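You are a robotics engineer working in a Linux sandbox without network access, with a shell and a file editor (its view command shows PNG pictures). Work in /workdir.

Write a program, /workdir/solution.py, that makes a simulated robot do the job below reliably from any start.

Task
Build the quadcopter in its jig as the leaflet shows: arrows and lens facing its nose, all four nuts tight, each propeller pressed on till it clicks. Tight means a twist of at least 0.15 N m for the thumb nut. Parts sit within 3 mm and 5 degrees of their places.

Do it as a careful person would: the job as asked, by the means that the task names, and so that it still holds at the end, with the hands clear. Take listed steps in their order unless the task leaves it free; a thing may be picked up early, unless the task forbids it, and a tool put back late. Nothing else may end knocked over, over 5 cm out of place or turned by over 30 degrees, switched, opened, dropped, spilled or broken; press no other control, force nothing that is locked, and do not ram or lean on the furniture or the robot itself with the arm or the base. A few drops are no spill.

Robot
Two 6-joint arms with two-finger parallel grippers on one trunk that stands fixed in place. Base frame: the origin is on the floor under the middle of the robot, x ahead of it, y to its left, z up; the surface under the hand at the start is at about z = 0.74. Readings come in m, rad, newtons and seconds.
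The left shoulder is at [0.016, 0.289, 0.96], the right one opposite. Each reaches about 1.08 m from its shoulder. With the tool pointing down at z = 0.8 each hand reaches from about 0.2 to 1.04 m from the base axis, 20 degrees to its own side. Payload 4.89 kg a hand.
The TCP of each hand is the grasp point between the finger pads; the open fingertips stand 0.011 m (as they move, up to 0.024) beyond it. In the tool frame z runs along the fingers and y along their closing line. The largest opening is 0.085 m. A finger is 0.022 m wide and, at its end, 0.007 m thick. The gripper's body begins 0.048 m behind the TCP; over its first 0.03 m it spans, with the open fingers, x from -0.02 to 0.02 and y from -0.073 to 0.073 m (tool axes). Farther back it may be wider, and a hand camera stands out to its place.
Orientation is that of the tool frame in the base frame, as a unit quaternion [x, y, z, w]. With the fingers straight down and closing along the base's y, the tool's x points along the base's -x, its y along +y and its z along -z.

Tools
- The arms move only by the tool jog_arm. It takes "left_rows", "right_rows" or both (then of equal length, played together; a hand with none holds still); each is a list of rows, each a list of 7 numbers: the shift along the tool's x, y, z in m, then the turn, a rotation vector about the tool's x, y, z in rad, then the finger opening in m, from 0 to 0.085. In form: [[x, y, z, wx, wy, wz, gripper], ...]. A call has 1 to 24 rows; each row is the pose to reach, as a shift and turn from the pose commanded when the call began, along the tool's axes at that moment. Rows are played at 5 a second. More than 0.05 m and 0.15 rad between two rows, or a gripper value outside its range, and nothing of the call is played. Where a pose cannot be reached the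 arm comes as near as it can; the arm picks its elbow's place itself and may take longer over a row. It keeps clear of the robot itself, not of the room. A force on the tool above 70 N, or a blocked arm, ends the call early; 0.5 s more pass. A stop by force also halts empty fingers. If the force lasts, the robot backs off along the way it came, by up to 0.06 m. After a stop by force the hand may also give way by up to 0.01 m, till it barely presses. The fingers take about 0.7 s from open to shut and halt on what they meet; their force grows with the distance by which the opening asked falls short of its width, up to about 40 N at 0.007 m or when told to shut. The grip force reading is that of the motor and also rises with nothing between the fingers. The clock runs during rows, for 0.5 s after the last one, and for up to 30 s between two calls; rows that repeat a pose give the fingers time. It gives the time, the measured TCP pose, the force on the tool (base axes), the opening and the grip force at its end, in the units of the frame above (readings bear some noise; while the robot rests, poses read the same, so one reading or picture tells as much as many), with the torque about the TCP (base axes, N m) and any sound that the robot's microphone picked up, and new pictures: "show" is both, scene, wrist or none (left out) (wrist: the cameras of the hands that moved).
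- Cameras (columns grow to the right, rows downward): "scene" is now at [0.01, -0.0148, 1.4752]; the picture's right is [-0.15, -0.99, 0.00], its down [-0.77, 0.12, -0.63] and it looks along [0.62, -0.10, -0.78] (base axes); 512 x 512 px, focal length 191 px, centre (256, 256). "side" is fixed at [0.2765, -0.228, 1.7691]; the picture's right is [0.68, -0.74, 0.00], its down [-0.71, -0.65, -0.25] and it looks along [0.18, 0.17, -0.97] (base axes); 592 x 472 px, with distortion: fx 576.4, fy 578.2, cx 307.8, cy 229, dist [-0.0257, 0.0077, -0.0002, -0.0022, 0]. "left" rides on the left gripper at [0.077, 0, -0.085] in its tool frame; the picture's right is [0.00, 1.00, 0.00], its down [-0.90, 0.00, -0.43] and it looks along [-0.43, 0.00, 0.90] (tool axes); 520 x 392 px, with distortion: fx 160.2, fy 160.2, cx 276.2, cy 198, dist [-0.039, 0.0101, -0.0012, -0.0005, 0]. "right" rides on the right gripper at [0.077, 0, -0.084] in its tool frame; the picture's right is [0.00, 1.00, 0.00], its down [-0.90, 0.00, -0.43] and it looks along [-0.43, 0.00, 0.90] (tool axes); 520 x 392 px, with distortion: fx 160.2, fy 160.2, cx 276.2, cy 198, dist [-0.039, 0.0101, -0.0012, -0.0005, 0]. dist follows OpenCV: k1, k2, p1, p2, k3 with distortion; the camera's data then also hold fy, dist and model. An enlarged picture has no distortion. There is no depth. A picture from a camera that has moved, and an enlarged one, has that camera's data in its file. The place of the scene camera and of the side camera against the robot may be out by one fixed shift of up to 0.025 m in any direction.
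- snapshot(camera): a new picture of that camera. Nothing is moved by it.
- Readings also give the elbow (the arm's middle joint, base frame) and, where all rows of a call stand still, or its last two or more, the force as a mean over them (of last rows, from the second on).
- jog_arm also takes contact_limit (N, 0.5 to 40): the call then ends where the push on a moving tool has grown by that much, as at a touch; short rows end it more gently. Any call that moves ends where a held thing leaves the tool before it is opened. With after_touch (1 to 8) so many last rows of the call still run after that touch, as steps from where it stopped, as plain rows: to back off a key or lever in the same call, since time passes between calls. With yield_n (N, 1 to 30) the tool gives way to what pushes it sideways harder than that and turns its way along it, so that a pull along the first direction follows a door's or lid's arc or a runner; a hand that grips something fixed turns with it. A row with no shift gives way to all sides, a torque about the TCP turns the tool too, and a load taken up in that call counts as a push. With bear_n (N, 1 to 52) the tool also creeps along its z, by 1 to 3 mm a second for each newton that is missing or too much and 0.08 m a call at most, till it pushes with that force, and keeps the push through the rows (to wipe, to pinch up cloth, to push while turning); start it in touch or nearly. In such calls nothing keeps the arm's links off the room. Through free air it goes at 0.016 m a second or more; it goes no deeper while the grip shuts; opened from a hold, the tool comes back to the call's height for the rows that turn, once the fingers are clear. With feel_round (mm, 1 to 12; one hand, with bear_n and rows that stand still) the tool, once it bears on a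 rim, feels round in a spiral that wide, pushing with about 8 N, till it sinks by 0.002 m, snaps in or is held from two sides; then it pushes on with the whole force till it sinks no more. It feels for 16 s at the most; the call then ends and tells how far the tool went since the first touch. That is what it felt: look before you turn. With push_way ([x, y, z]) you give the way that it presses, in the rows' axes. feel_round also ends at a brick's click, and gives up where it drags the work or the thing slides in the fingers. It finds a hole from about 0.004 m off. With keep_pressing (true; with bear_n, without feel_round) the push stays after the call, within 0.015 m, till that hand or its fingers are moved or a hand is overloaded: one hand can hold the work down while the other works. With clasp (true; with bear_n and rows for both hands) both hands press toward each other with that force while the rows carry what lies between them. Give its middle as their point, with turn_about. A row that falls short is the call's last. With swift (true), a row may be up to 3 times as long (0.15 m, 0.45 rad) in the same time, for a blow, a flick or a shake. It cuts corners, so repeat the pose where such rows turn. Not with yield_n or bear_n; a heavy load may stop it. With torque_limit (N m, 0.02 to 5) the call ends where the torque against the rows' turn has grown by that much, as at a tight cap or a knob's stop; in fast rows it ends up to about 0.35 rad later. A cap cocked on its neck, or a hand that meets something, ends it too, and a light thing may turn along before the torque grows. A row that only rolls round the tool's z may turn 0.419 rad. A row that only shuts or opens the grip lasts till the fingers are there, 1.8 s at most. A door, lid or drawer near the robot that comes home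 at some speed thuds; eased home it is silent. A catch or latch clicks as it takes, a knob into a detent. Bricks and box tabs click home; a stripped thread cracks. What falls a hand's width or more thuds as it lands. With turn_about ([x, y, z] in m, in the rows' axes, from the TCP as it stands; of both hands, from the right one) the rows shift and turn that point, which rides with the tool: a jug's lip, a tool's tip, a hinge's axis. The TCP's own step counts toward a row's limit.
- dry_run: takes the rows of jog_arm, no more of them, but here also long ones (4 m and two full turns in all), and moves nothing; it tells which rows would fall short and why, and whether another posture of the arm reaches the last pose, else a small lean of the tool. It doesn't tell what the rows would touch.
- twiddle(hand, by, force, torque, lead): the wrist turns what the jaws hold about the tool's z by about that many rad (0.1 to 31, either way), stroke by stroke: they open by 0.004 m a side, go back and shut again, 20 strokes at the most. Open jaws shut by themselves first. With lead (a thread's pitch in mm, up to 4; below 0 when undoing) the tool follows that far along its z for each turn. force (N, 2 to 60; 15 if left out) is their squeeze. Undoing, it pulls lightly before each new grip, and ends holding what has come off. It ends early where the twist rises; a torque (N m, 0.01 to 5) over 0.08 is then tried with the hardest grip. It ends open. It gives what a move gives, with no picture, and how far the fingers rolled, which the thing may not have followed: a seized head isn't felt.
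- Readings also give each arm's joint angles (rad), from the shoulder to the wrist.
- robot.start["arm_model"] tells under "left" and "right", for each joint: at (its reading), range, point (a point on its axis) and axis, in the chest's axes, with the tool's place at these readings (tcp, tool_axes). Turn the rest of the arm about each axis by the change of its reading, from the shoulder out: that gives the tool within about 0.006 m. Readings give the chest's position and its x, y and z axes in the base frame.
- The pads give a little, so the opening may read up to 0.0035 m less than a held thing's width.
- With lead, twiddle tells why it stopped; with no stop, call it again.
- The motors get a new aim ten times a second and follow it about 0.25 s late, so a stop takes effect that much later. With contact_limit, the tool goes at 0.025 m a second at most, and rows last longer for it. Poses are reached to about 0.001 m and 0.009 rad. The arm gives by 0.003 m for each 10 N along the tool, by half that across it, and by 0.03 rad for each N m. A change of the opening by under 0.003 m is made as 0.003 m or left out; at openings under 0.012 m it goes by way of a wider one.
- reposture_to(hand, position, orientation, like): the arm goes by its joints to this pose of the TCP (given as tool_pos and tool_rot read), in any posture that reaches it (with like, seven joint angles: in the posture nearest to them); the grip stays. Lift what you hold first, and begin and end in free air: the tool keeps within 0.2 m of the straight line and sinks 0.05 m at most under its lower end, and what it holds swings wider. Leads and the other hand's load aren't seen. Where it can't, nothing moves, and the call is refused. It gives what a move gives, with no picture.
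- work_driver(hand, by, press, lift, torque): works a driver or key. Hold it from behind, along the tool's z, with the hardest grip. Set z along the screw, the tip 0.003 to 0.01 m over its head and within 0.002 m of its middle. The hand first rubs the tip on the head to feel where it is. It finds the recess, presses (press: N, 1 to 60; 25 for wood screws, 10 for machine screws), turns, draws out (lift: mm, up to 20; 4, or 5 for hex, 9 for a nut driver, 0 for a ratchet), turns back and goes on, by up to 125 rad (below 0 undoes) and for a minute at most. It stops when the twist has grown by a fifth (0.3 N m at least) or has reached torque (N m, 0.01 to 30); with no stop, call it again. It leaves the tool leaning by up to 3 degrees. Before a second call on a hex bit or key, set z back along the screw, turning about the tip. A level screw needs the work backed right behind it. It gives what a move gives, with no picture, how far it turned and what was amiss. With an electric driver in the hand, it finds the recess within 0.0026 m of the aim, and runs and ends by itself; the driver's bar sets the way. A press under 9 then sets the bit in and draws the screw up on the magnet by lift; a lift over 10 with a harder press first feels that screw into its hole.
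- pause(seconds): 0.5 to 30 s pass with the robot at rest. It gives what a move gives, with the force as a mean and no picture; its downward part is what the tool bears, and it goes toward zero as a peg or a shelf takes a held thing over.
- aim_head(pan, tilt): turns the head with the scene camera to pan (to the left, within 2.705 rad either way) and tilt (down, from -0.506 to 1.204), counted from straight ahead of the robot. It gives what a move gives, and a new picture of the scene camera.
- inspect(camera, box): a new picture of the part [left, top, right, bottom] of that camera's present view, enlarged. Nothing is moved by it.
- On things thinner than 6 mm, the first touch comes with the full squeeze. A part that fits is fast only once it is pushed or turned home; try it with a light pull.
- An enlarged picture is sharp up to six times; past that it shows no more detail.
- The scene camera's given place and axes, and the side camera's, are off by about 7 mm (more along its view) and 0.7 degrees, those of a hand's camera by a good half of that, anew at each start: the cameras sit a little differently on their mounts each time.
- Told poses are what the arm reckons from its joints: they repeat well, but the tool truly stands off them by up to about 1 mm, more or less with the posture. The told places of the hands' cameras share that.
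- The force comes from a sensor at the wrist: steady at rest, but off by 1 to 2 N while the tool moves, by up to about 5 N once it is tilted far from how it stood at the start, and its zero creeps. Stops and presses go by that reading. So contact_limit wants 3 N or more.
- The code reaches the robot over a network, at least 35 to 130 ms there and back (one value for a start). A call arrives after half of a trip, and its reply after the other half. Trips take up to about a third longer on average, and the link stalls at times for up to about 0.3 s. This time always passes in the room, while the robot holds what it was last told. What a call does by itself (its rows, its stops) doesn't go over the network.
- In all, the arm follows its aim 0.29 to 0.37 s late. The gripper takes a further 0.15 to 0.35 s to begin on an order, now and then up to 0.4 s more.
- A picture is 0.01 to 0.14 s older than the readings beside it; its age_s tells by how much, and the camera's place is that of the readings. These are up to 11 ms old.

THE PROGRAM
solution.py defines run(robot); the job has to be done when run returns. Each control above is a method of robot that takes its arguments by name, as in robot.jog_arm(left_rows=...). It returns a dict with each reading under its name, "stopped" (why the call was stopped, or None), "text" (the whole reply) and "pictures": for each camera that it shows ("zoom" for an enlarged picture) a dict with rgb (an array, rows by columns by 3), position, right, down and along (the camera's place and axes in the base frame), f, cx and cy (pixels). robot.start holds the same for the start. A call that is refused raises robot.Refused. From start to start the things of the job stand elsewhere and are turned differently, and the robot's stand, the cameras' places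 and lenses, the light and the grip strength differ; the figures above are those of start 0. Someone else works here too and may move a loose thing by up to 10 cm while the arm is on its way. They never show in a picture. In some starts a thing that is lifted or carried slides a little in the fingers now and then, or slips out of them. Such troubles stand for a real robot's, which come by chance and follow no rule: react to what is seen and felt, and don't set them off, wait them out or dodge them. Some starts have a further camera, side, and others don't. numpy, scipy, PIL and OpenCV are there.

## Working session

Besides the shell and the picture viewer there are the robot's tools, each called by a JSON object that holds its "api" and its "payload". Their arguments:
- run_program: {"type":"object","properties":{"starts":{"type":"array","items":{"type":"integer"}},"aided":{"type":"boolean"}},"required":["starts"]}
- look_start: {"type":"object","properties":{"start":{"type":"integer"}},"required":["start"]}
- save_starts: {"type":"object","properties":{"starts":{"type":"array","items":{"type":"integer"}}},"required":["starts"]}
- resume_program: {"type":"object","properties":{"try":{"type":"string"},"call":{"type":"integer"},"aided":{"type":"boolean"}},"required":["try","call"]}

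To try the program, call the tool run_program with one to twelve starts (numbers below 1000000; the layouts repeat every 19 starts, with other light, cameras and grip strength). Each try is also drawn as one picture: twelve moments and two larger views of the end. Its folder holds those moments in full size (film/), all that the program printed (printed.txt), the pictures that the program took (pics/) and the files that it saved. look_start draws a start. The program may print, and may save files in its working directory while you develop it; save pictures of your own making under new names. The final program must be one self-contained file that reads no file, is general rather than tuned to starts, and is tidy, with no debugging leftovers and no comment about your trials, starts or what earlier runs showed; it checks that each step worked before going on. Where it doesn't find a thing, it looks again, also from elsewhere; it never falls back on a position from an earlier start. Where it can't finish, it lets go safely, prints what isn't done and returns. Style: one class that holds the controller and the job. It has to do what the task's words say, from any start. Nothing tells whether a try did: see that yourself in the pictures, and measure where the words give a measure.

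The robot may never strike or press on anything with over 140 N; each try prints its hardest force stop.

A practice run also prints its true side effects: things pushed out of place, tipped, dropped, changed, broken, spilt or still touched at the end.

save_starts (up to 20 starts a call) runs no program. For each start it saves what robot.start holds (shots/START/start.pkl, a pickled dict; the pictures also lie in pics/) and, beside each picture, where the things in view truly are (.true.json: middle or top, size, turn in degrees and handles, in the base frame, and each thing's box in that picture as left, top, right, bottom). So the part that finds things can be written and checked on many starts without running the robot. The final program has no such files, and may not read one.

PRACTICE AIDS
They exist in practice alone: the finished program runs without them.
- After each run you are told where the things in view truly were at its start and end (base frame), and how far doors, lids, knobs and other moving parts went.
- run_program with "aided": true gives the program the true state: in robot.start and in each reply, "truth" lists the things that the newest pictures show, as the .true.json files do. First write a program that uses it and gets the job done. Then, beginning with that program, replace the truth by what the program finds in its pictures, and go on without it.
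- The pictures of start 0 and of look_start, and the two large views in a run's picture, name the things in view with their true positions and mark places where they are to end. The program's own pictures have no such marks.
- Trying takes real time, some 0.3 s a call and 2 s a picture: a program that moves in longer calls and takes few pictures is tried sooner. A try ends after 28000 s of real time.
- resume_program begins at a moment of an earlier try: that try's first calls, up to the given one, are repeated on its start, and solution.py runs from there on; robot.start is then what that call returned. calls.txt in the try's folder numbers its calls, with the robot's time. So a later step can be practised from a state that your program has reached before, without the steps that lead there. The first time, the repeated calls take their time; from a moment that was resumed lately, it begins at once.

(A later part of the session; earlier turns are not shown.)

```bash
cd /workdir; cat src/d_bench.py
```

```text
# ---------------------------------------------------------------- the hand and the bench

REACH, SHUT_REACH = 23.7, 23.2  # mm from the TCP to the fingertips: at the openings used for gripping, and shut
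MAX_TILT = np.radians(56)


@cache
def hand_model(opening):
    """The gripper with its camera and wrist, in the tool frame, at an opening in whole mm."""
    tip, half = np.interp(opening, [0, 25, 40, 60, 85], [SHUT_REACH, REACH, 22.3, 18.8, 11]), opening / 2
    solids = []
    for side in (1, -1):
        solids += [Solid(oblong(22, 7, 0, side * (half + 3.5)), tip - 38, tip, "grey"),
                   Solid(oblong(15, 7, 0, side * (half + 10.5)), tip - 41, tip - 6, "grey"),
                   Solid(oblong(32, 34, 0, side * (half + 18)), -48, tip - 39, "grey")]
    return Model(solids, 3)


def palm_points():
    palm = Model([Solid(oblong(44, 154), -90, -46, "grey"), Solid(oblong(50, 60, -34), -130, -75, "grey"),
                  Solid(oblong(84, 60, 61), -130, -77, "grey"), Solid(circle(46, sides=12), -290, -92, "grey")], 10)
    return np.concatenate([palm.points, palm.scatter(250)[0]])


PALM = palm_points()


def hull(opening):
    return np.concatenate([hand_model(round(opening / MM)).points, PALM]).astype(np.float32)


class Bench:
    """A map of the bench round the jig in cells of 1 mm: the mat, the leaflet and whatever else was seen."""

    SHAPE = np.array([950, 1300])

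    def __init__(self, frame):
        self.origin = frame.p[:2] - [0.4, 0.65]
        self.mat_level = frame.p[2] - MAT_BELOW_FRAME
        self.table_level = self.mat_level - MAT_THICKNESS
        self.seen = np.zeros(self.SHAPE, bool)
        self.colours = np.full(self.SHAPE, KNOWN, np.uint8)
        outline = self.cells(frame(np.c_[oblong(*MAT_SIZE), np.zeros(4)]))[:, ::-1].copy()
        self.mat = cv2.fillConvexPoly(np.zeros(self.SHAPE, np.uint8), outline, 1) > 0
        self.leaflet = np.zeros(self.SHAPE, np.float32)

    def cells(self, points):
        return np.clip((np.asarray(points)[..., :2] - self.origin) / MM, 0, self.SHAPE - 1).astype(np.int32)

    def level(self, points):
        i, j = np.moveaxis(self.cells(points), -1, 0)
        return np.where(self.mat[i, j], self.mat_level, self.table_level)

    def record(self, view):
        """Notes what a picture from above shows, except where the hand hides the bench."""
        span = self.cells(view.on_level(np.array([(0, 0), (0, 1), (1, 0), (1, 1)]) * view.size, self.table_level))
        window = tuple(slice(a, b + 1) for a, b in zip(span.min(0), span.max(0)))
        ground = np.stack(np.mgrid[window], -1) * MM + self.origin
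        pixels = view.pixels(np.dstack([ground, np.where(self.mat[window], self.mat_level, self.table_level)]))
        u, v = np.moveaxis(np.clip(np.round(pixels), 0, view.size - 1).astype(int), -1, 0)
        fresh = view.inside(pixels) & ~view.behind_hand[v, u]
        self.colours[window][fresh] = view.colours[v, u][fresh]
        self.seen[window] |= fresh

    def outline_leaflet(self):
        """Large pale things behind the mat are taken as walls that lean back from their foot."""
        pale = np.isin(self.colours, (GREY, WHITE)) & ~np.maximum.accumulate(self.mat[::-1].any(1))[::-1, None]
        _, labels, stats, _ = cv2.connectedComponentsWithStats(cv2.morphologyEx(pale.astype(np.uint8), cv2.MORPH_OPEN, disc(3)))
        large = np.flatnonzero(stats[1:, cv2.CC_STAT_AREA] > 600) + 1
        depth = np.cumsum(np.maximum.accumulate(np.isin(labels, large), 0), 0)
        self.leaflet = np.where(depth > 0, self.table_level + np.minimum(0.01 + 2 * MM * depth, 0.27), 0).astype(np.float32)

    def draw(self, things):
        """The heights of known things, given as (model, pose)."""
        tops = np.zeros(self.SHAPE, np.float32)
        for corners in sorted((pose(s.corners) for model, pose in things for s in model.solids), key=lambda c: c[:, 2].max()):
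            cv2.fillConvexPoly(tops, cv2.convexHull(self.cells(corners)[:, ::-1].copy()), float(corners[:, 2].max()))
        return tops


class Obstacles:
    """The bench with given things on it, as heights that the hand has to stay above."""

    MARGINS, COSTS = (1, 2, 5, 12), np.array([100, 5, 1.5, 0.4, 8])

    def __init__(self, bench, things):
        self.bench = bench
        ground = np.where(bench.mat, bench.mat_level, bench.table_level).astype(np.float32)
        solid = np.maximum.reduce([ground, bench.leaflet, bench.draw(things)])
        strange = cv2.morphologyEx((~np.isin(bench.colours, (MAT, WOOD, KNOWN))).astype(np.uint8), cv2.MORPH_OPEN,
                                   np.ones((4, 4), np.uint8))
        guessed = np.where(bench.seen, strange * (ground + np.where(bench.mat, 0.018, 0.04)), ground + 0.08)
        self.maps = np.stack([cv2.dilate(solid, disc(margin)) for margin in self.MARGINS]
                             + [cv2.dilate(guessed.astype(np.float32), disc(2))], -1)
        self.maps[..., 2:4] += np.where(self.maps[..., 2:4] > bench.mat_level + 0.02, np.float32([0.002, 0.008]), 0)

    def cost(self, poses, points):
        """For each pose of a body of points, how near it comes to things: 100 or more is a collision."""
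        costs = []
        for first in range(0, len(poses), 300):
            R = np.array([pose.R for pose in poses[first:first + 300]], np.float32)
            p = np.array([pose.p for pose in poses[first:first + 300]], np.float32)
            world = points @ R.transpose(0, 2, 1) + p[:, None]
            cells = self.bench.cells(world)
            touch = self.maps[cells[..., 0], cells[..., 1]] > world[..., 2:] - 0.4 * MM
            costs.append(touch.any(1) @ self.COSTS)
        return np.concatenate(costs) if costs else np.zeros(0)

    def free_sites(self, radius, near, reserved):
        """Roomy places on the mat for a part of that radius, best first, none on the reserved things."""
        bench = self.bench
        free = bench.mat & (self.maps[..., [0, 4]].max(-1) < bench.mat_level + 0.002) & (bench.draw(reserved) == 0)
        room = cv2.distanceTransform(free.astype(np.uint8), cv2.DIST_L2, 5)[::4, ::4] * MM - radius
        places = np.stack(np.mgrid[:bench.SHAPE[0]:4, :bench.SHAPE[1]:4], -1) * MM + bench.origin
        merit = np.where(room > 0.004, np.minimum(room, 0.032) - 0.04 * np.linalg.norm(places - near[:2], axis=-1), -np.inf)
        sites = []
        while len(sites) < 8 and np.isfinite(merit.max()):
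            best = np.unravel_index(np.argmax(merit), merit.shape)
            sites.append((places[best], 150 * (0.032 - merit[best])))
            merit[np.linalg.norm(places - places[best], axis=-1) < 0.03] = -np.inf
        return sites


# ---------------------------------------------------------------- grasps

@dataclass
class Plan:
    cost: float
    grip: Grip
    opening: float
    grasp: Pose         # of the tool, from the part
    pick: Pose          # of the tool
    target: Pose        # of the part
    fits: bool          # whether the part goes to its seat, or to a better place on the mat


def split_turn(R):
    """A tool's orientation as its heading about the vertical and its tilt away from straight down."""
    tilt = swing(-Z, R[:, 2])
    return Pose(R=turn(-tilt) @ R @ DOWN).yaw, tilt


@dataclass(eq=False)
class Hand:
    """What is known of one arm and its camera."""
    name: str
    side: int                   # 1 for the left, -1 for the right
    shoulder: np.ndarray
    lens: View                  # its camera's whole picture
    eye: Pose                   # of its camera as told, from the tool
    aim: Pose                   # as last commanded
    opening: float
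    mount: Pose = field(default_factory=Pose)   # of its camera as measured, from eye
    cast: tuple = (0, 0)        # its camera's colour cast
    frame: Pose = None          # the quadcopter's frame as this arm reckons it
    load: "Load" = None

    def bearing(self, point):
        """The hand's heading at that point when its last joint is in the middle of its range."""
        dx, dy = point[:2] - self.shoulder[:2]
        return np.arctan2(dy, dx) + self.side * np.arcsin(min(1, 0.134 / np.hypot(dx, dy)))

    def heading(self, tool):
        """The tool's heading, counted so that the last joint need not pass its end between two of them."""
        return self.bearing(tool.p) + wrap(split_turn(tool.R)[0] - self.bearing(tool.p))

    def line(self, start, goal, step=0.045):
        """Poses one row apart that lead from start to goal."""
        heading, tilt = self.heading(start), split_turn(start.R)[1]
        shift, roll, lean = goal.p - start.p, self.heading(goal) - heading, split_turn(goal.R)[1] - tilt
        count = int(np.ceil(max(np.linalg.norm(shift) / step, (abs(roll) + np.linalg.norm(lean)) / 0.13) - 1e-6))
        return [Pose(start.p + share * shift, turn(tilt + share * lean) @ turn(Z * (heading + share * roll)) @ DOWN)
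                for share in np.arange(1, count + 1) / max(count, 1)]

    def viewpoint(self, point, distance, lean, heading):
        """The tool's pose from which the camera sees the point from that far, and that far off the vertical."""
        camera = upright(point, heading)(distance * np.array([-np.sin(lean), 0, np.cos(lean)]))
        return pointing_down(camera, heading) @ Pose(-self.eye.p)


@dataclass
class Load:
    part: Part
    plan: Plan
    held: Pose          # of the part, from the tool


class Planner:
    """Chooses where one hand takes a part and where it puts it."""

    def __init__(self, obstacles, hand):
        self.obstacles, self.bearing, self.heading = obstacles, hand.bearing, hand.heading

    def cost(self, tools, opening):
        """Nearness to things, and awkwardness for the wrist, of each of these tool poses."""
        costs = self.obstacles.cost(tools, hull(opening))
        for k in np.flatnonzero(costs < 100):
            tool = tools[k]
            bearing, tilt = self.bearing(tool.p), angle_between(tool.R[:, 2], -Z)
            roll = abs(self.heading(tool) - bearing)
            toward = -tool.R[:, 2] @ upright(yaw=bearing).R[:, 0]
            costs[k] += 0.15 * roll ** 2 + 2 * tilt ** 2 + 100 * (roll > 2.95 - 0.3 * tilt or tilt > MAX_TILT or toward < -0.72)
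        return costs

    def openings(self, grip):
        return [((grip.width + 9) * MM, 0.0), ((grip.width + 5) * MM, 2.0)]

    def to_seat(self, part, target):
        """Ways to take the part straight to its seat."""
        kind, plans = part.kind, []
        grip = kind.grips[0]
        for rank, tip in enumerate(kind.tips):
            grasps = [pointing_down((np.array(tip) + Z * REACH) * MM, yaw) for yaw in around(kind.headings)]
            targets = [target @ upright(yaw=yaw) for yaw in around(kind.symmetry or kind.headings)]
            picks = [part.pose @ grasp for grasp in grasps]
            for opening, tightness in self.openings(grip):
                for grasp, pick, pick_cost in zip(grasps, picks, self.cost(picks, opening)):
                    if pick_cost >= 100:
                        continue
                    places = [target @ grasp for target in targets]
                    costs = self.cost(places, opening) + [0.1 * abs(self.heading(p) - self.heading(pick)) for p in places]
                    if costs.min() < 100:
                        plans.append(Plan(pick_cost + tightness + 0.5 * rank + min(costs.min(), 3), grip, opening, grasp,
                                          pick, targets[np.argmin(costs)], True))
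        return plans

    def turning_grasps(self, part):
        """Tilted grasps, each with a side that the part can be set down to have up, and a cost."""
        kind, spins = part.kind, [0.0]
        if not kind.symmetry:
            up = part.pose.R[2]
            spins = around(24)[:12] if abs(up[2]) > 0.99 else [np.arctan2(up[1], up[0])]
        offsets = np.array([(u, 0, v) for u in range(-12, 13, 2) for v in np.arange(-4, 18.0)]) * MM
        for spin, grip in itertools.product(spins, kind.grips):
            spun = upright(yaw=spin)
            pose, patch = part.pose @ spun, grip.patch
            if abs(pose.R[2] @ grip.axis) > 0.75:
                continue
            down = unit(-pose.R[2] + (pose.R[2] @ grip.axis) * grip.axis)
            for pitch, closing in itertools.product(np.radians(np.arange(-55, 56, 5)), (grip.axis, -grip.axis)):
                along = turn(grip.axis * pitch) @ down
                R = np.stack([np.cross(closing, along), closing, along], 1)
                tips = patch.mean(0) + offsets @ R.T
                on_pad = (patch - tips[:, None]) @ R
                cover = np.mean((np.abs(on_pad[..., 0]) < 0.0105) & (on_pad[..., 2] < -0.0005), 1)
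                ends = tips[:, None] + np.outer([-0.011, 0.011], R[:, 0])
                lowest = (kind.model.corners @ pose.R[2]).min()
                usable = (cover > 0.4) & (ends[..., 2].min(1) > grip.floor * MM) & ((ends @ pose.R[2]).min(1) > lowest + 1.5 * MM)
                for up, turns_left in kind.rests:
                    if abs(up @ grip.axis) > 0.1 or angle_between(along, -up) > MAX_TILT:
                        continue
                    good = usable & ((ends @ up).min(1) > (kind.model.corners @ up).min() + 1.5 * MM)
                    merit = np.where(good, np.minimum(cover, 0.8) - 2 * np.linalg.norm(offsets, axis=1), -np.inf)
                    for k in {np.argmax(merit), np.argmax(merit + 100 * tips @ pose.R[2])} if good.any() else ():
                        grasp = spun @ Pose(tips[k], R).backed(REACH * MM)
                        cost = 20 * turns_left + 4 * (1 - cover[k]) + 2 * angle_between(along, -up) ** 2
                        yield cost, grip, grasp, spun.R @ up

    def set_down(self, kind, grasp, opening, up, sites, heading):
        """The cost and the part's pose for the best way to set it down with that side up."""
        resting = Pose(R=turn(swing(up, Z)))
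        corners = resting(kind.model.corners)
        resting.p = -np.r_[resting(kind.model.centre)[:2], corners[:, 2].min()]
        level = self.obstacles.bench.mat_level
        options = [(upright([*site, level], yaw) @ resting, cost) for site, cost in sites for yaw in around(16)]
        tools = [target @ grasp for target, _ in options]
        costs = self.cost(tools, opening) + [cost + 0.2 * abs(self.heading(tool) - heading)
                                             for tool, (_, cost) in zip(tools, options)]
        return costs.min(), options[np.argmin(costs)][0]

    def to_mat(self, part, sites):
        """Ways to move the part to a free place on the mat, as near to upright as one move gets it."""
        options, picks = list(self.turning_grasps(part)), []
        for grip in part.kind.grips:
            own = [option for option in options if option[1] is grip]
            for opening, tightness in self.openings(grip):
                costs = self.cost([part.pose @ grasp for _, _, grasp, _ in own], opening)
                picks += [(cost + extra + tightness, grip, opening, grasp, up)
                          for (cost, _, grasp, up), extra in zip(own, costs) if extra < 100]
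        plans = []
        for cost, grip, opening, grasp, up in sorted(picks, key=lambda pick: pick[0]):
            if len(plans) >= 12 or not sites:
                break
            pick = part.pose @ grasp
            extra, target = self.set_down(part.kind, grasp, opening, up, sites, self.heading(pick))
            if extra < 100:
                plans.append(Plan(cost + extra + 4, grip, opening, grasp, pick, target, False))
        return plans
```

```bash
cd /workdir; sed -n 1,330p src/e_job.py
```

```text
# ---------------------------------------------------------------- the robot and its job

TABLE_LEVEL = 0.74      # roughly; the hand cameras measure it
CRUISE = 0.125          # height of the TCP over the mat between places
STANDOFF = 0.045        # from where a grasp is approached
HOVER = 50              # mm over the frame at which a held part is measured
WIDE_OPEN = 0.085
NUT_PITCH, NUT_TORQUE = 0.8, 0.24


class Setback(Exception):
    """A step did not work, but may on another try."""


def find_mat(view):
    """The middle of the blue mat in a picture of the whole bench."""
    cell = 5 * MM
    x, y = np.mgrid[0.1:1.0:cell, -0.75:0.75:cell]
    ground = np.dstack([x, y, np.full(x.shape, TABLE_LEVEL + MAT_THICKNESS)])
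    tint = sample(chroma(view.rgb), view.pixels(ground))
    blue = np.clip(tint[..., 1] - tint[..., 0], -0.4, 0.2)
    inner, outer = (cv2.blur(blue, tuple(np.round((MAT_SIZE[::-1] + rim) / cell).astype(int).tolist())) for rim in (0, 0.08))
    return ground.reshape(-1, 3)[np.argmax(2 * inner - outer)]


class QuadcopterBuilder:
    """Drives the two arms, one at a time, through the steps of the leaflet."""

    def __init__(self, robot):
        self.robot, self.readings = robot, dict(robot.start)
        self.hands = []
        for name, side in (("right", -1), ("left", 1)):
            lens, tool = View(robot.start["pictures"][name]), self.pose_of(name)
            shoulder = np.array(robot.start["arm_model"][name]["point"][0])
            self.hands.append(Hand(name, side, shoulder, lens, tool.inv() @ lens.told, tool, WIDE_OPEN))
        self.hand = self.hands[0]
        self.seats, self.loose, self.racks = leaflet_steps(), [], []
        self.bench = self.obstacles = None
        self.surveys = self.clicks = 0

    # ------------------------------------------------------------ controls

    def call(self, control, **arguments):
        reply = getattr(self.robot, control)(**arguments)
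        self.readings.update(reply)
        self.clicks += any(sound in str(reply.get("heard")) for sound in ("snap", "click"))
        return reply

    def pose_of(self, name):
        return Pose(self.readings[f"{name}_tool_pos"], Rotation.from_quat(self.readings[f"{name}_tool_rot"]).as_matrix())

    @property
    def tool(self):
        return self.pose_of(self.hand.name)

    @property
    def width(self):
        return self.readings[f"{self.hand.name}_gripper_width"]

    def rows(self, poses):
        """These poses as the argument of jog_arm or dry_run."""
        back, rows, twist = self.hand.aim.inv(), [], np.zeros(3)
        for local in (back @ pose for pose in poses):
            ways = rotvec(local.R) * np.ones((2, 1))
            ways[1] -= 2 * np.pi * unit(ways[1])
            twist = ways[np.argmin(np.linalg.norm(ways - twist, axis=1))]
            rows.append(np.r_[local.p, twist, self.hand.opening].tolist())
        return rows

    def anchor(self):
        """Where the robot chose the commanded pose itself, takes it from the readings."""
        step = self.tool.step_to(self.hand.aim)
        self.hand.aim = self.tool.nudged(np.where(np.abs(step) < [0.9 * MM] * 3 + [0.009] * 3, step, 0))

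    def play(self, poses, **options):
        """Leads the hand through poses that lie one row apart. Tells whether a touch ended the move."""
        hand = self.hand
        while poses:
            rows = self.rows(poses[:24])
            too_far = np.linalg.norm(np.diff(np.array(rows)[:, 3:6], axis=0), axis=1) > 0.149
            count = 1 + int(np.argmax(np.r_[too_far, True]))
            stopped = self.call("jog_arm", **{f"{hand.name}_rows": rows[:count]}, **options)["stopped"]
            hand.aim, poses = poses[count - 1], poses[count:]
            astray = np.any(np.abs(self.tool.step_to(hand.aim)) > [0.012] * 3 + [0.06] * 3)
            if stopped or astray or "bear_n" in options:
                self.anchor()
            if hand.load and (self.width < (hand.load.plan.grip.width - 5) * MM or "left the" in (stopped or "")):
                hand.load = None
                raise Setback("the part slipped out of the fingers")
            if (stopped or astray) and not options:
                raise Setback(stopped or "the arm fell short")
            if stopped or astray:
                return True
        return False

    def move(self, goal, step=0.045, hold=0, **options):
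        return self.play((self.hand.line(self.hand.aim, goal, step) or [goal]) + [goal] * hold, **options)

    def shift(self, way, step=0.045, hold=0, **options):
        return self.move(self.hand.aim.shifted(way), step, hold, **options)

    def set_fingers(self, opening):
        self.hand.opening = float(np.clip(opening, 0, WIDE_OPEN))
        self.move(self.hand.aim, hold=1)

    def settle(self, goal):
        """Comes as near to a pose as the arm can, whose aims go in whole millimetres."""
        self.move(goal, hold=1)
        for _ in range(3):
            miss = self.tool.step_to(goal)
            miss[np.abs(miss) < [0.58 * MM] * 3 + [0.0055] * 3] = 0
            if not miss.any():
                break
            self.move(self.hand.aim.nudged(np.r_[np.round(miss[:3] / MM) * MM, miss[3:]]))
        self.anchor()

    @property
    def cruise_level(self):
        return (self.bench.mat_level if self.bench else TABLE_LEVEL + MAT_THICKNESS) + CRUISE

    def route(self, start, goal):
        """Poses that lead over the things on the bench, and round the leaflet where it is in the way."""
        step = start.step_to(goal)
        if np.linalg.norm(step[:2]) < 0.01 and np.linalg.norm(step[3:]) < 0.15:
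            return self.hand.line(start, goal) or [goal]
        routes = []
        for rise, retreat in ((0, 0), (0.05, 0), (0.05, 0.08), (0.14, 0.15)):
            first, last = (pose.shifted(Z * max(0, self.cruise_level + rise - pose.p[2])) for pose in (start, goal))
            stops = [first, first.shifted(-X * retreat), last.shifted(-X * retreat), last]
            across = [pose for a, b in itertools.pairwise(stops) for pose in self.hand.line(a, b)]
            nearness = self.obstacles.cost(across[:-1], hull(WIDE_OPEN)).max(initial=0) if self.obstacles else 0
            routes.append((nearness + 0.3 * len(routes), self.hand.line(start, first) + across + self.hand.line(last, goal)))
            if nearness == 0:
                break
        return min(routes, key=lambda route: route[0])[1]

    def travel(self, goal, hold=1):
        self.play(self.route(self.hand.aim, goal) + [goal] * hold)

    def in_reach(self, goals):
        path = [pose for a, b in itertools.pairwise([self.hand.aim] + goals) for pose in self.route(a, b)]
        rows = self.rows(path[::-(len(path) // 24 + 1)][::-1])
        return "fall short" not in self.call("dry_run", **{f"{self.hand.name}_rows": rows})["text"]

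    def rise(self):
        """Straight up to the height for travelling."""
        if self.hand.aim.p[2] < self.cruise_level - MM:
            if self.shift(Z * (self.cruise_level - self.hand.aim.p[2]), 0.01, contact_limit=15):
                raise Setback("the hand is caught")

    def park(self):
        self.travel(pointing_down([0.42, 0.55 * self.hand.side, 1.02]), hold=0)

    def use(self, hand):
        if hand is not self.hand:
            self.park()
            self.hand = hand

    # ------------------------------------------------------------ looking

    def things(self, without=None):
        """Model and pose of everything known to be on the mat or round it."""
        frame = self.hand.frame
        return ([(FRAME.model, frame)] + [(seat.kind.model, frame @ seat.pose) for seat in self.seats if seat.pose]
                + [(part.kind.model, part.pose) for part in self.loose if part is not without])

    def planner(self, without=None):
        self.obstacles = Obstacles(self.bench, self.things(without))
        return Planner(self.obstacles, self.hand)

    def look(self, point, half):
        """An enlarged picture of what lies within half of a point."""
        hand, lens = self.hand, self.hand.lens
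        lens.camera = self.tool @ hand.eye @ hand.mount
        size = lens.size * np.clip(2 * half * lens.scale(point) / lens.size[1], 1 / 6, 1)
        corner = np.clip(lens.pixels(point) - size / 2, 0, lens.size - size)
        box = np.round(np.r_[corner, corner + size]).astype(int).tolist()
        view = View(self.call("inspect", camera=hand.name, box=box)["pictures"]["zoom"], hand.mount, hand.cast)
        fingers = hand_model(round(self.width / MM))
        view.blockers = [(fingers, self.tool)]
        view.behind_hand = view.silhouette(fingers.solids, self.tool, MM)
        return view

    def look_at(self, part):
        """A close picture of a part, in which all other known things are set aside."""
        view = self.look(part.middle, max(0.025, part.kind.model.radius + 0.008))
        own = view.silhouette(part.kind.model.bodies, part.pose)
        colours = view.colours[own]
        for model, pose in self.things(without=part):
            view.explain(model, pose)
        view.colours[own] = colours
        return view

    def stand_to_see(self, point, distance, lean, heading):
        """Brings the camera over a point, from as near to that side as the things about allow."""
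        options = [(self.hand.viewpoint(point, distance + rise, max(lean, least), heading + yaw), abs(wrap(yaw)) + 20 * rise + least)
                   for yaw in around(12) for rise in (0, 0.05) for least in (0, 0.4)]
        costs = self.planner().cost([pose for pose, _ in options], WIDE_OPEN) + [cost for _, cost in options]
        self.travel(options[np.argmin(costs)][0])

    def find_frame(self, guess):
        """Looks for the frame in its jig from ever higher up. Returns its pose and the picture."""
        for distance in (0.3, 0.38, 0.46):
            self.travel(self.hand.viewpoint(guess, distance, 0, 0))
            view = self.look(guess, 0.4 * distance)
            view.cast = self.hand.cast = np.median(chroma(view.rgb).reshape(-1, 2), 0) - MAT_CHROMA
            level = TABLE_LEVEL + MAT_THICKNESS
            found = [locate(FRAME, [view], place, level) for place, area in view.blobs(FRAME.colours, level + MAT_BELOW_FRAME)
                     if 0.4 < area / FRAME.area < 2]
            best = max(found, key=lambda part: part.colour, default=None)
            if best and best.colour > 0.5:
                return best.pose, view
        raise Setback("the frame was not found")

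    def calibrate(self, guess):
        """Measures the frame and how this hand's camera sits: by four pictures, and a touch for the height."""
        hand = self.hand
        hand.opening, hand.mount = 0.06, Pose()
        frame, wide = self.find_frame(guess)
        views, middle = [wide], frame(Z * 0.01)
        for heading, distance, lean in ((-1.5, 0.18, 0.35), (1.5, 0.2, 0.3), (0, 0.19, 0.1)):
            self.travel(hand.viewpoint(middle, distance, lean, heading))
            views.append(self.look(middle, 0.066))
        mount, frame, support = fit_mount(FRAME.model, frame, views)
        if support < 0.25:
            raise Setback("the camera could not be calibrated")
        hand.opening = 0.0
        self.travel(pointing_down(frame(Z * 0.09), frame.yaw), hold=2)
        for depth, step in ((0.09, 0.005), (0.008, MM)):
            if not self.shift(-Z * depth, step, contact_limit=4):
                raise Setback("the frame was not felt")
            error = self.tool.p[2] - SHUT_REACH * MM - frame.p[2]
            self.shift(Z * 0.003, hold=1)
        self.shift(Z * 0.06, 0.02)
        if abs(error) > 0.02:
            raise Setback("something lies on the frame")
        hand.mount, hand.frame = mount.shifted(-error * hand.eye.R[2]), frame.shifted(error * Z)

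    def set_up(self):
        for self.hand in self.hands:
            self.park()
        guess = find_mat(View(self.call("aim_head", pan=0.0, tilt=0.95)["pictures"]["scene"]))
        for hand in self.hands:
            self.use(hand)
            self.retry(lambda: self.calibrate(guess), 3)
            self.bench = self.bench or Bench(hand.frame)
            guess = hand.frame.p
            self.sweep()
        self.racks = [(part.kind.model, part.pose) for part in self.loose if part.kind in RACKED]

    def sweep(self):
        """Searches this hand's half of the bench, from other places each time."""
        hand = self.hand
        hand.opening = WIDE_OPEN
        dx, dy, heading = [(0, 0, 0), (-0.04, 0.06, 0.6), (0.03, -0.05, -0.6)][self.surveys % 3]
        for x, y in ((-0.08, 0.1), (0.12, 0.1), (0.12, 0.3), (-0.08, 0.3)):
            point = np.r_[hand.frame.p[:2] + [x + dx, (y + dy) * hand.side], self.bench.mat_level]
            self.travel(hand.viewpoint(point, 0.3, 0.17, heading))
            view = self.look(point, 0.16)
            if not self.surveys:
                self.bench.record(view)
                self.bench.outline_leaflet()
            self.spot(view)

    def survey(self):
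        self.surveys += 1
        for hand in sorted(self.hands, key=lambda hand: hand is not self.hand):
            self.use(hand)
            self.sweep()

    def look_round(self, point):
        point = np.r_[point[:2], self.bench.mat_level]
        self.hand.opening = WIDE_OPEN
        self.stand_to_see(point, 0.28, 0.1, 0)
        self.spot(self.look(point, 0.15))

    def spot(self, view):
        """Brings the loose parts up to date by a picture just taken from above, and maps all else as obstacles."""
        self.loose = [part for part in self.loose if not view.shows(part.middle, part.kind.model.radius / 2)
                      or colour_fit(part.kind.model, part.pose, [view]) > 0.1]
        for model, pose in self.things():
            view.explain(model, pose)
        wanted = list(dict.fromkeys(seat.kind for seat in self.seats if not seat.pose))
        for colour in dict.fromkeys(kind.colours[0] for kind in wanted):
            family, tried = [kind for kind in wanted if kind.colours[0] == colour], []
            while patch := next(self.patches(view, family, tried), None):
                tried.append(patch[0])
                if part := self.identify(*patch):
                    self.loose.append(part)
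                    view.explain(part.kind.model, part.pose)
        self.bench.record(view)

    def patches(self, view, family, tried):
        """Patches of colour near the mat that may be parts: their places, and the kinds that fit their size."""
        bench = self.bench
        for place, area in view.blobs([colour for kind in family for colour in kind.colours], bench.mat_level + 0.008):
            kinds = [kind for kind in family if 0.3 < area / kind.area < 3]
            if (kinds and view.shows(place, 0.012) and np.all(np.abs(place - self.hand.frame.p)[:2] < MAT_SIZE / 2 + 0.18)
                    and bench.leaflet[tuple(bench.cells(place))] < bench.table_level + 0.04
                    and all(np.linalg.norm(place - other) > 0.004 for other in tried)):
                yield place, kinds

    def identify(self, place, kinds):
        """The new part that a closer picture shows at that place, if any."""
        view = self.look(place, max(0.04, *(kind.model.radius + 0.01 for kind in kinds)))
        for model, pose in self.things():
            view.explain(model, pose)
        floor = float(self.bench.level(place))
        part = max((locate(kind, [view], place, floor + RACK_HEIGHT * (kind in RACKED)) for kind in kinds),
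                   key=lambda part: part.support + colour_fit(part.kind.model, part.pose, [view], cap=1))
        return part if part.likely and not any(part.overlaps(other) for other in self.loose) else None

    # ------------------------------------------------------------ taking a part

    def free_sites(self, part):
        reserved = self.racks + [(seat.kind.model, self.hand.frame @ seat.pose_at(seat.height))
                                 for seat in self.seats if not seat.carrier]
        return self.obstacles.free_sites(part.kind.model.radius, part.middle, reserved)

    def plans(self, part, seat):
        """Ways to bring a part to its seat, or else to a better place on the mat, best first."""
        planner = self.planner(without=part)
        plans = planner.to_seat(part, self.hand.frame @ seat.pose_at(seat.height)) if seat else []
        if min((plan.cost for plan in plans), default=np.inf) > 9:
            plans += planner.to_mat(part, self.free_sites(part))
        return sorted(plans, key=lambda plan: plan.cost)

    def plan(self, part, seat):
        for plan in self.plans(part, seat)[:12]:
            ends = [plan.pick, plan.target @ plan.grasp]
```

```bash
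cd /workdir; sed -n 330,640p src/e_job.py; cat dev/trace.py dev/tw_short.py dev/lib.py build.sh
```

```text
            ends = [plan.pick, plan.target @ plan.grasp]
            approaches = [end.backed(distance) for end in ends for distance in (STANDOFF / 2, STANDOFF)]
            if self.obstacles.cost(approaches, hull(plan.opening)).max() < 100 and self.in_reach(ends):
                return plan
        return None

    def relocate(self, part, views, floor=None):
        found = locate(part.kind, views, part.middle, floor)
        if not found.likely or colour_fit(part.kind.model, found.pose, views[-1:]) < 0.35:
            self.loose.remove(part)
            raise Setback(f"the {part.kind.name} is no longer where it was")
        part.pose, part.lead = found.pose, found.lead
        self.loose = [other for other in self.loose if other is part or not part.overlaps(other)]

    def measure(self, part, seat):
        """Looks at a loose part from two places or three, the last of them the start of the grasp if that serves."""
        hand, kind = self.hand, part.kind
        plans = self.plans(part, seat)
        heading = hand.heading(plans[0].pick) if plans and plans[0].fits else 0.0
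        hand.opening = 0.06
        self.stand_to_see(part.middle, 0.2, 0, heading)
        views = [self.look_at(part)]
        self.relocate(part, views, part.pose(kind.model.corners)[:, 2].min())
        self.spot(self.look(part.middle, 0.09))
        plan = self.plan(part, seat)
        if kind is CAMERA or part.lead < 0.1 or not (plan and plan.fits):
            self.stand_to_see(part.middle, 0.19, 0.55, part.pose.yaw + np.pi if kind is CAMERA else heading + 1)
            views.append(self.look_at(part))
            self.relocate(part, views)
            plan = self.plan(part, seat)
        if plan:
            self.travel(plan.pick.backed(STANDOFF))
            views.append(self.look_at(part))
            self.relocate(part, views)

    def take(self, part, plan):
        hand = self.hand
        hand.opening = plan.opening
        self.travel(plan.pick.backed(STANDOFF), hold=3)
        if self.move(plan.pick.backed(3 * MM), 0.005, contact_limit=6):
            self.move(plan.pick.backed(STANDOFF), 0.01)
            raise Setback(f"the fingers met something beside the {part.kind.name}")
        self.settle(plan.pick.backed(3 * MM))
        self.move(hand.aim.backed(-3 * MM), MM, contact_limit=5)
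        self.set_fingers((plan.grip.width - 8) * MM)
        self.loose.remove(part)
        if not -3.6 < self.width / MM - plan.grip.width < 1.6:
            self.set_fingers(plan.opening)
            self.move(plan.pick.backed(STANDOFF), 0.01)
            raise Setback(f"the {part.kind.name} was not gripped squarely")
        hand.load = Load(part, plan, Pose(self.tool.inv()(plan.pick.p) * [1, 0, 1]) @ plan.grasp.inv())
        if self.shift(Z * 0.025, 0.005, contact_limit=15):
            raise Setback(f"the {part.kind.name} is caught")

    def measure_load(self):
        """Finds from a picture how the part lies in the fingers, in which it may have slid. Returns the picture."""
        load, tool = self.hand.load, self.tool
        model, expected = load.part.kind.model, tool @ load.held
        view = self.look(expected(model.centre), max(0.025, model.radius + 0.008))
        firm = leeway([1.5 * MM, MM, 0.05 * MM], [0.002, 0.05, 0.02], tool.R)
        pose, support = fit_edges(model, expected, [view], (1.5, 1, 0.6, 0.4, 0.3), firm)
        slid = []
        for drop, pitch in itertools.product((0, 3 * MM, 6 * MM), (0, -0.12, 0.12)):
            start = expected.shifted(-Z * drop).turned(pitch * tool.R[:, 1], tool(Z * 0.018))
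            slid.append(fit_edges(model, start, [view], (2, 1.5, 1, 0.6, 0.4, 0.3), leeway([3 * MM, MM, MM], [0.002, 0.2, 0.02], tool.R)))
        other, other_support = max(slid, key=lambda fit: fit[1])
        load.held = tool.inv() @ (other if other_support > support + 0.06 else pose)
        return view

    def let_go(self):
        load, self.hand.load = self.hand.load, None
        self.set_fingers(load.plan.opening)
        self.move(self.hand.aim.backed(STANDOFF), 0.012, hold=1)

    def set_down(self, target):
        """Stands the held part on the mat."""
        load = self.hand.load
        self.travel((target @ load.held.inv()).shifted(Z * 0.03))
        self.measure_load()
        self.move((target @ load.held.inv()).shifted(Z * 0.008), 0.005, contact_limit=5)
        self.shift(-Z * 0.011, 1.5 * MM, contact_limit=4)
        load.part.pose = self.tool @ load.held
        self.loose.append(load.part)
        self.let_go()

    def put_aside(self):
        load, planner = self.hand.load, self.planner()
        load.part.pose = self.tool @ load.held
        up = load.part.kind.resting_side(load.part.pose)[0]
        self.set_down(planner.set_down(load.part.kind, load.held.inv(), load.plan.opening, up,
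                                       self.free_sites(load.part), self.hand.heading(self.hand.aim))[1])

    # ------------------------------------------------------------ fitting a part

    def load_height(self):
        """How far over the frame the held part is, in mm."""
        return (self.hand.frame.inv() @ self.tool @ self.hand.load.held).p[2] / MM

    def lower(self, seat, force):
        """Lowers the held part till it bears, slowly where it may meet something. Returns its height."""
        height = top = self.load_height()
        poses = []
        while height > seat.rest - 2:
            height -= 1.5 if min(abs(height - seat.entry - 1), abs(height - seat.rest)) < 5 else 4
            poses.append(self.hand.aim.shifted(Z * (height - top) * MM))
        self.play(poses, contact_limit=force)
        return self.load_height()

    def feel_in(self):
        self.play([self.hand.aim] * 2, bear_n=9, feel_round=3)

    def insert(self, seat, target):
        """Brings the held part down onto its posts, pins or cradle."""
        load = self.hand.load
        above = Z * (HOVER - seat.height) * MM
        self.travel(target.shifted(above) @ load.held.inv())
        for _ in range(3):
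            view = self.measure_load()
            if seat.carrier:
                target = self.measure_shaft(seat, target, view)
            self.settle(target.shifted(above) @ load.held.inv())
            if self.lower(seat, 7) > seat.rest + 2:
                self.feel_in()
                self.lower(seat, 7)
            if self.load_height() < max(seat.rest + 2, (seat.rest + seat.entry) / 2):
                return target
            self.shift(Z * (HOVER - self.load_height()) * MM, 0.006, hold=1)
        raise Setback(f"the {seat.name} does not go in")

    def measure_shaft(self, seat, target, view):
        """The target of a propeller, moved to where the picture shows its motor."""
        view.blockers.append((seat.kind.model, self.tool @ self.hand.load.held))
        arm, support = fit_edges(ARM.model, self.hand.frame @ seat.carrier.pose, [view], (1.5, 1, 0.6, 0.4),
                                 leeway([MM, MM, 0.05 * MM], [0.0005, 0.0005, 0.02]))
        return Pose([*arm(X * MOTOR * MM)[:2], target.p[2]], target.R) if support > 0.2 else target

    def screw_down(self):
        hand = self.hand
        hand.load = None
        for _ in range(3):
            stopped = self.call("twiddle", hand=hand.name, by=31, force=20, torque=NUT_TORQUE, lead=NUT_PITCH)["stopped"]
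            hand.aim, hand.opening = self.tool, self.width
            if stopped:
                break
        self.move(hand.aim.backed(STANDOFF), 0.012, hold=1)
        return "torque asked for" in (stopped or "")

    def press_home(self, target):
        """Pushes on a propeller's hub with the shut fingers. Tells whether it clicked."""
        hand, clicks = self.hand, self.clicks
        self.set_fingers(0)
        over = Pose(target(Z * (16 + SHUT_REACH + 10) * MM), hand.aim.R)
        self.settle(over)
        self.shift(-Z * 0.011, 1.5 * MM, contact_limit=5)
        for force in (15, 25, 35):
            self.play([hand.aim] * 6, bear_n=force)
            if self.clicks > clicks:
                break
        hand.opening = 0.0
        self.move(over.backed(0.02), 0.01)
        self.set_fingers(0.04)
        return self.clicks > clicks

    def examine(self, seat, target):
        """Measures a part that should be in its seat: with a second picture if the first leaves a doubt."""
        model = seat.kind.model
        part = Part(seat.kind, target)
        views = [self.look_at(part)]
        part.pose, part.support = fit_edges(model, target, views, (2, 1.5, 1, 0.6, 0.4),
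                                            leeway([2 * MM, 2 * MM, 0.02 * MM], [0.0005, 0.0005, 0.05]))
        part.colour = colour_fit(model, part.pose, views)
        if part.likely and seat.holds(self.hand.frame.inv() @ part.pose, 0.5):
            return part
        self.hand.opening = 0.06
        self.stand_to_see(part.middle, 0.19, 0.3, self.hand.heading(self.hand.aim) + 1.6)
        views.append(self.look_at(part))
        part.pose, part.support = fit_edges(model, target, views, (3, 2, 1.5, 1, 0.6, 0.4), leeway(3 * MM, 0.05))
        part.colour = colour_fit(model, part.pose, views)
        return part if part.likely else locate(seat.kind, views, part.middle)

    def fit(self, seat):
        """Puts the held part in its seat, makes it fast and checks it."""
        load, fast = self.hand.load, True
        target = self.insert(seat, load.plan.target)
        if seat.kind is NUT:
            fast = self.screw_down()
        else:
            self.let_go()
        if seat.kind in PROPELLERS:
            fast = self.press_home(target)
        part = self.examine(seat, target)
        pose = self.hand.frame.inv() @ part.pose
        if not (fast and part.likely and seat.holds(pose)):
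            self.loose += [part] * part.likely
            raise Setback(f"the {seat.name} does not sit as it should")
        seat.pose = pose

    # ------------------------------------------------------------ the job

    def hand_for(self, part):
        y = part.middle[1] + 0.06 * self.hand.side
        near, far = self.hands[::-1] if y > 0 else self.hands
        return far if part.tries % 3 == 2 and abs(y) < 0.2 else near

    def in_the_way(self, seat):
        """The loose parts that lie where this seat's part, or a later one of its kind, is to go."""
        outlines = [cv2.convexHull((self.hand.frame @ other.pose_at(other.height))(other.kind.model.corners)[:, :2].astype(np.float32))
                    for other in self.seats if other.kind is seat.kind and not other.pose and not other.carrier]
        return [part for part in self.loose
                if any(cv2.pointPolygonTest(outline, corner.tolist(), True) > -0.012
                       for outline in outlines for corner in part.pose(part.kind.model.corners)[::3, :2])]

    def choose(self, seat):
        """The part to move next for a seat: one that is in its way, or the handiest of its kind."""
        if blockers := self.in_the_way(seat):
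            return min(blockers, key=lambda part: (part.kind is seat.kind, part.tries))
        if not any(part.kind is seat.kind for part in self.loose):
            self.survey()
        parts = sorted((part for part in self.loose if part.kind is seat.kind), key=lambda part: -part.colour - part.support)
        if not parts:
            raise Setback(f"no {seat.kind.name} was found")
        needed = sum(other.kind is seat.kind and not other.pose for other in self.seats)
        place = (self.hand.frame @ seat.pose_at(0)).p
        return min(parts[:needed], key=lambda part: part.tries + 0.5 * (self.hand_for(part) is not self.hand)
                   + np.linalg.norm(part.middle - place))

    def advance(self, seat):
        """Moves one part: into the seat if it can, else to where it helps most."""
        part = self.choose(seat)
        self.use(self.hand_for(part))
        part.tries += 1
        wanted = seat if part.kind is seat.kind else None
        self.measure(part, wanted)
        plan = self.plan(part, wanted)
        if not plan:
            neighbours = [other for other in self.loose if other is not part and np.linalg.norm(other.middle - part.middle) < 0.09]
            if not neighbours:
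                raise Setback(f"the {part.kind.name} cannot be reached")
            part = min(neighbours, key=lambda other: np.linalg.norm(other.middle - part.middle) + 0.03 * other.tries)
            part.tries += 1
            self.measure(part, None)
            if not (plan := self.plan(part, None)):
                raise Setback(f"the {part.kind.name} cannot be moved aside")
        self.take(part, plan)
        if plan.fits:
            self.fit(seat)
        else:
            self.set_down(plan.target)
            part.tries = 0

    def recover(self):
        """After a setback: comes clear, empties the hand and looks at what lies about."""
        place = self.tool.p
        self.rise()
        if self.hand.load:
            self.put_aside()
        if self.bench and self.bench.seen.any():
            self.look_round(place)

    def retry(self, step, attempts, done=lambda: True):
        """Repeats a step till it has gone through and the work is done."""
        trouble = None
        for _ in range(attempts):
            try:
                if trouble:
                    self.recover()
                trouble = None
                step()
            except Setback as setback:
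                trouble = setback
                print(f"Setback: {setback}")
            if not trouble and done():
                return
        raise trouble or Setback("too many tries")

    def finish(self):
        """Leaves both hands empty and clear of the work."""
        for action in (self.rise, lambda: self.hand.load and self.put_aside(), self.park):
            try:
                action()
            except (Setback, self.robot.Refused):
                self.hand.load = None
                self.set_fingers(self.width + 0.008)

    def build(self):
        try:
            self.set_up()
            for seat in self.seats:
                self.retry(lambda: self.advance(seat), 12, lambda: seat.pose)
        except (Setback, self.robot.Refused) as trouble:
            print(f"Stopped: {trouble}")
        self.finish()
        undone = [seat.name for seat in self.seats if not seat.pose]
        print(f"Not done: {', '.join(undone)}" if undone else "The quadcopter is built.")


def run(robot):
    QuadcopterBuilder(robot).build()


# ================================================================ development trace
import time as _time, pickle as _pickle, traceback as _tb
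np.set_printoptions(linewidth=200, precision=1, suppress=True)
class _T:
    log = None; B = None; n = 0; views = []; depth = 0
def _say(*a):
    t = _T.B.readings['time_s'] if _T.B else 0
    print('%6.1f c%-4d %s' % (t, _T.n, ' ' * _T.depth + ' '.join(str(x) for x in a)), file=_T.log, flush=True)
def _pp(pose):
    f = _T.B.hand.frame or Pose(); q = f.inv() @ pose
    return '[%.1f %.1f %.1f] tilt %.1f yaw %.1f' % (*(q.p * 1e3), np.degrees(angle_between(q.R[:, 2], Z)), np.degrees(q.yaw))
def _pt(p): return '%s %s c%.2f s%.2f l%.2f' % (p.kind.name, _pp(p.pose), p.colour, p.support, p.lead) if p else 'None'
def _pl(p):
    if not p: return 'None'
    g = p.grasp
    return 'cost %.1f %s w%.0f open %.0f tilt %.0f head %.2f tip %s -> %s tilt %.0f head %.2f' % (p.cost, 'fit' if p.fits else 'MAT', p.grip.width, p.opening * 1e3,
        np.degrees(angle_between(p.pick.R[:, 2], -Z)), _T.B.hand.heading(p.pick), g(Z * REACH * MM) * 1e3, _pp(p.target), np.degrees(angle_between((p.target @ g).R[:, 2], -Z)), _T.B.hand.heading(p.target @ g))
def _shot(view, items, tag):
    im = (255 * (view.rgb / 255.) ** .8).astype(np.uint8).copy()
    for model, pose in items:
        for p in np.clip(view.pixels(pose(model.points[model.visible(pose.inv()(view.camera.p))])), -999, 999):
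            cv2.circle(im, (int(round(p[0] * 16)), int(round(p[1] * 16))), 12, (255, 0, 255), -1, cv2.LINE_AA, 4)
    cv2.imwrite('s%04d_%s.jpg' % (view.n, tag.replace(' ', '_')), im[::-1, ::-1, ::-1], [1, 85])
def _wrap(name, after=None, before=None):
    f = getattr(QuadcopterBuilder, name)
    def g(s, *a, **k):
        if before: before(s, *a, **k)
        try: r = f(s, *a, **k)
        except Setback as e:
            if not getattr(e, 'said', 0): _say('!! SETBACK in', name, ':', e); e.said = 1
            raise
        if after: after(s, r, *a, **k)
        return r
    setattr(QuadcopterBuilder, name, g)
def _state(s):
    h = s.hand.name; r = s.readings
    return 'F%s w%.1f g%.0f' % (np.array(r[h + '_force']), s.width * 1e3, r[h + '_gripper_force'])
def _call(s, r, control, **k):
    _T.n += 1
    extra = [l for l in r['text'].split('\n') if l and not l.startswith(('left_', 'right_', 'time', 'chest', 'head', 'truth', 'every row'))]
    extra = [l.replace('the force on the tool changed by as much as was asked; the commanded pose now lies on the row\'s line, as far along as the tool got', 'touch') for l in extra]
    opts = {a: b for a, b in k.items() if not a.endswith('rows') and a != 'hand'}
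    if control != 'inspect' and (extra or 'bear_n' in k):
        f = s.hand.frame or Pose()
        _say('   #', control, opts, '|'.join(extra)[:330], 'tip z %.1f' % ((s.tool.p[2] - f.p[2]) * 1e3 - REACH), _state(s))
def _look(s, v, *a):
    v.n = _T.n; _T.last = v
    _T.views.append(dict(n=_T.n, hand=s.hand.name, tool=(s.tool.p, s.tool.R), width=s.width, mount=(s.hand.mount.p, s.hand.mount.R), cast=s.hand.cast,
                         frame=s.hand.frame and (s.hand.frame.p, s.hand.frame.R)))
def _reloc(s, r, part, views, floor=None):
    _say('  reloc', len(views), _pt(_T.found)); _shot(views[-1], [(part.kind.model, part.pose)], 'loc ' + part.kind.name)
def _load(s, v):
    L = s.hand.load; d = _T.held.step_to(L.held)
    fr, sup = fit_edges(FRAME.model, s.hand.frame, [v], (1, .6, .4), leeway([MM, MM, .02 * MM], [.0003, .0003, .003]))
    _say('  inhand d', d[:3] * 1e3, np.degrees(d[3:]), 'frame d', (fr.p - s.hand.frame.p) * 1e3, 'sup %.2f' % sup)
    _shot(v, [(L.part.kind.model, s.tool @ L.held)], 'held ' + L.part.kind.name)
def _exam(s, p, seat, target):
    _say('  examine', _pt(p), 'd', (p.pose.p - (s.hand.frame @ seat.pose_at(seat.height)).p) * 1e3); _shot(_T.last, [(p.kind.model, p.pose)], 'seat ' + p.kind.name)
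_locate = locate
def locate(*a, **k):
    _T.found = _locate(*a, **k); return _T.found
def _ident(s, p, place, kinds):
    _say('  identify', (place - s.hand.frame.p) * 1e3, _pt(p) if p else 'no: ' + _pt(_T.found))
    _shot(_T.last, [((p or _T.found).kind.model, (p or _T.found).pose)], 'id' if p else 'idno')
def _map(s, *a):
    pal = np.array([(90,140,170),(200,170,120),(128,128,128),(255,0,0),(255,128,0),(255,255,0),(128,255,0),(0,120,40),(0,0,255),(255,255,255),(0,0,0),(255,0,255)], np.uint8)
    im = pal[s.bench.colours]; im[~s.bench.seen] = 0; im[Obstacles(s.bench, s.things()).maps[..., 0] > s.bench.mat_level + .003] //= 2
    cv2.imwrite('map%04d.png' % _T.n, im[100:850, 100:1200][::-1, ::-1, ::-1])
    _say('parts:', ' '.join(f"{k.name.split()[-1][:3]}:{sum(p.kind is k for p in s.loose)}" for k in dict.fromkeys(x.kind for x in s.seats)))
_wrap('call', _call); _wrap('look', _look)
_wrap('calibrate', lambda s, r, g: _say('calibrated', s.hand.name, 'mount', s.hand.mount.p * 1e3, 'frame', s.hand.frame.p * 1e3, np.degrees(rotvec(s.hand.frame.R))))
_wrap('set_up', _map); _wrap('survey', _map, lambda s: _say('SURVEY')); _wrap('identify', _ident)
_wrap('advance', None, lambda s, seat: _say('==', seat.name))
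_wrap('choose', lambda s, p, seat: _say('  chose', s.hand_for(p).name, _pt(p)))
_wrap('plan', lambda s, p, *a: _say('  plan', _pl(p)))
def _relocfail(s, part, views, floor=None): _T.rv = views
_wrap('relocate', _reloc, _relocfail)
_wrap('take', lambda s, r, *a: _say('  taken', _state(s)))
_wrap('measure_load', _load, lambda s: setattr(_T, 'held', s.hand.load.held))
_wrap('settle', lambda s, r, goal: _say('  settle miss', s.tool.step_to(goal)[:3] * 1e3))
_wrap('lower', lambda s, h, seat, f: _say('  lowered to %.1f (rest %.1f)' % (h, seat.rest), _state(s)))
_wrap('measure_shaft', lambda s, t, seat, old, v: _say('  shaft d', (t.p - old.p) * 1e3))
_wrap('examine', _exam); _wrap('set_down', lambda s, r, t: _say('  set down', _pt(s.loose[-1])))
def _rec(s):
    _say('RECOVER; last located', _pt(_T.found)); _shot(_T.last, [(_T.found.kind.model, _T.found.pose)], 'fail')
_wrap('recover', None, _rec)
for _n in ('play', 'fit', 'insert'): _wrap(_n)
def run(robot):
    _T.log = open('log.txt', 'w'); t0 = _time.time()
    _T.B = B = QuadcopterBuilder(robot)
    if 'TWEAK' in globals(): TWEAK(B)
    try: B.build()
    except BaseException:
        _say(_tb.format_exc()); print(_tb.format_exc()[-600:])
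    finally:
        _say('END real %.0f s' % (_time.time() - t0)); _pickle.dump(_T.views, open('views.pkl', 'wb')); _T.log.close()
def TWEAK(B):
    """only some seats are filled"""
    keep=[0,4,6,16]
    todo=[B.seats[k] for k in keep]
    def build():
        try:
            B.set_up()
            for seat in todo: B.retry(lambda: B.advance(seat), 3, lambda: seat.pose)
        except Setback as e: print('Stopped',e)
        B.finish()
    B.build=build
import sys,time,glob;sys.path.insert(0,'/workdir/dev')
import pickle,numpy as np,cv2
from util import save,montage
for _f in sorted(glob.glob('/workdir/src/*.py')): exec(compile(open(_f).read(),_f,'exec'))
np.set_printoptions(linewidth=200,precision=2,suppress=True)
import ds
PAL=np.array([(90,140,170),(200,170,120),(128,128,128),(255,0,0),(255,128,0),(255,255,0),(128,255,0),(0,120,40),(0,0,255),(255,255,255),(0,0,0),(255,0,255)],np.uint8)
def dsload(s):
    D=ds.load(s,globals());D['cast']={}
    for h in('left','right'):
        e=[e for e in D['log'] if e['tag']=='jig' and e['hand']==h][0]
        D['cast'][h]=np.median(chroma(e['pic']['rgb']).reshape(-1,2),0)-MAT_CHROMA
    D['view']=lambda e:View(e['pic'],D['mount'][e['hand']],D['cast'][e['hand']])
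    return D
def overlay(v,items,gam=.8,flip=True):
    im=(255*(v.rgb/255.)**gam).astype(np.uint8).copy()
    for model,pose in items:
        idx=model.visible(pose.inv()(v.camera.p))
        for p in np.clip(v.pixels(pose(model.points[idx])),-999,999): cv2.circle(im,(int(round(p[0]*16)),int(round(p[1]*16))),14,(255,0,255),-1,cv2.LINE_AA,4)
    return im[::-1,::-1].copy() if flip else im
def small(im,k): return cv2.resize(im,None,fx=k,fy=k,interpolation=cv2.INTER_AREA)
#!/bin/bash
# ./build.sh [final | tweak-file]
cd /workdir
python - "$@" <<'P'
import sys,glob
s='\n\n\n'.join(open(f).read().strip('\n') for f in sorted(glob.glob('src/*.py')))+'\n'
if sys.argv[1:]!=['final']:
    s+=open('dev/trace.py').read()+''.join(open(f).read() for f in sys.argv[1:])
open('solution.py','w').write(s);compile(s,'solution.py','exec');print(len(s.split('\n')),'lines')
P
```

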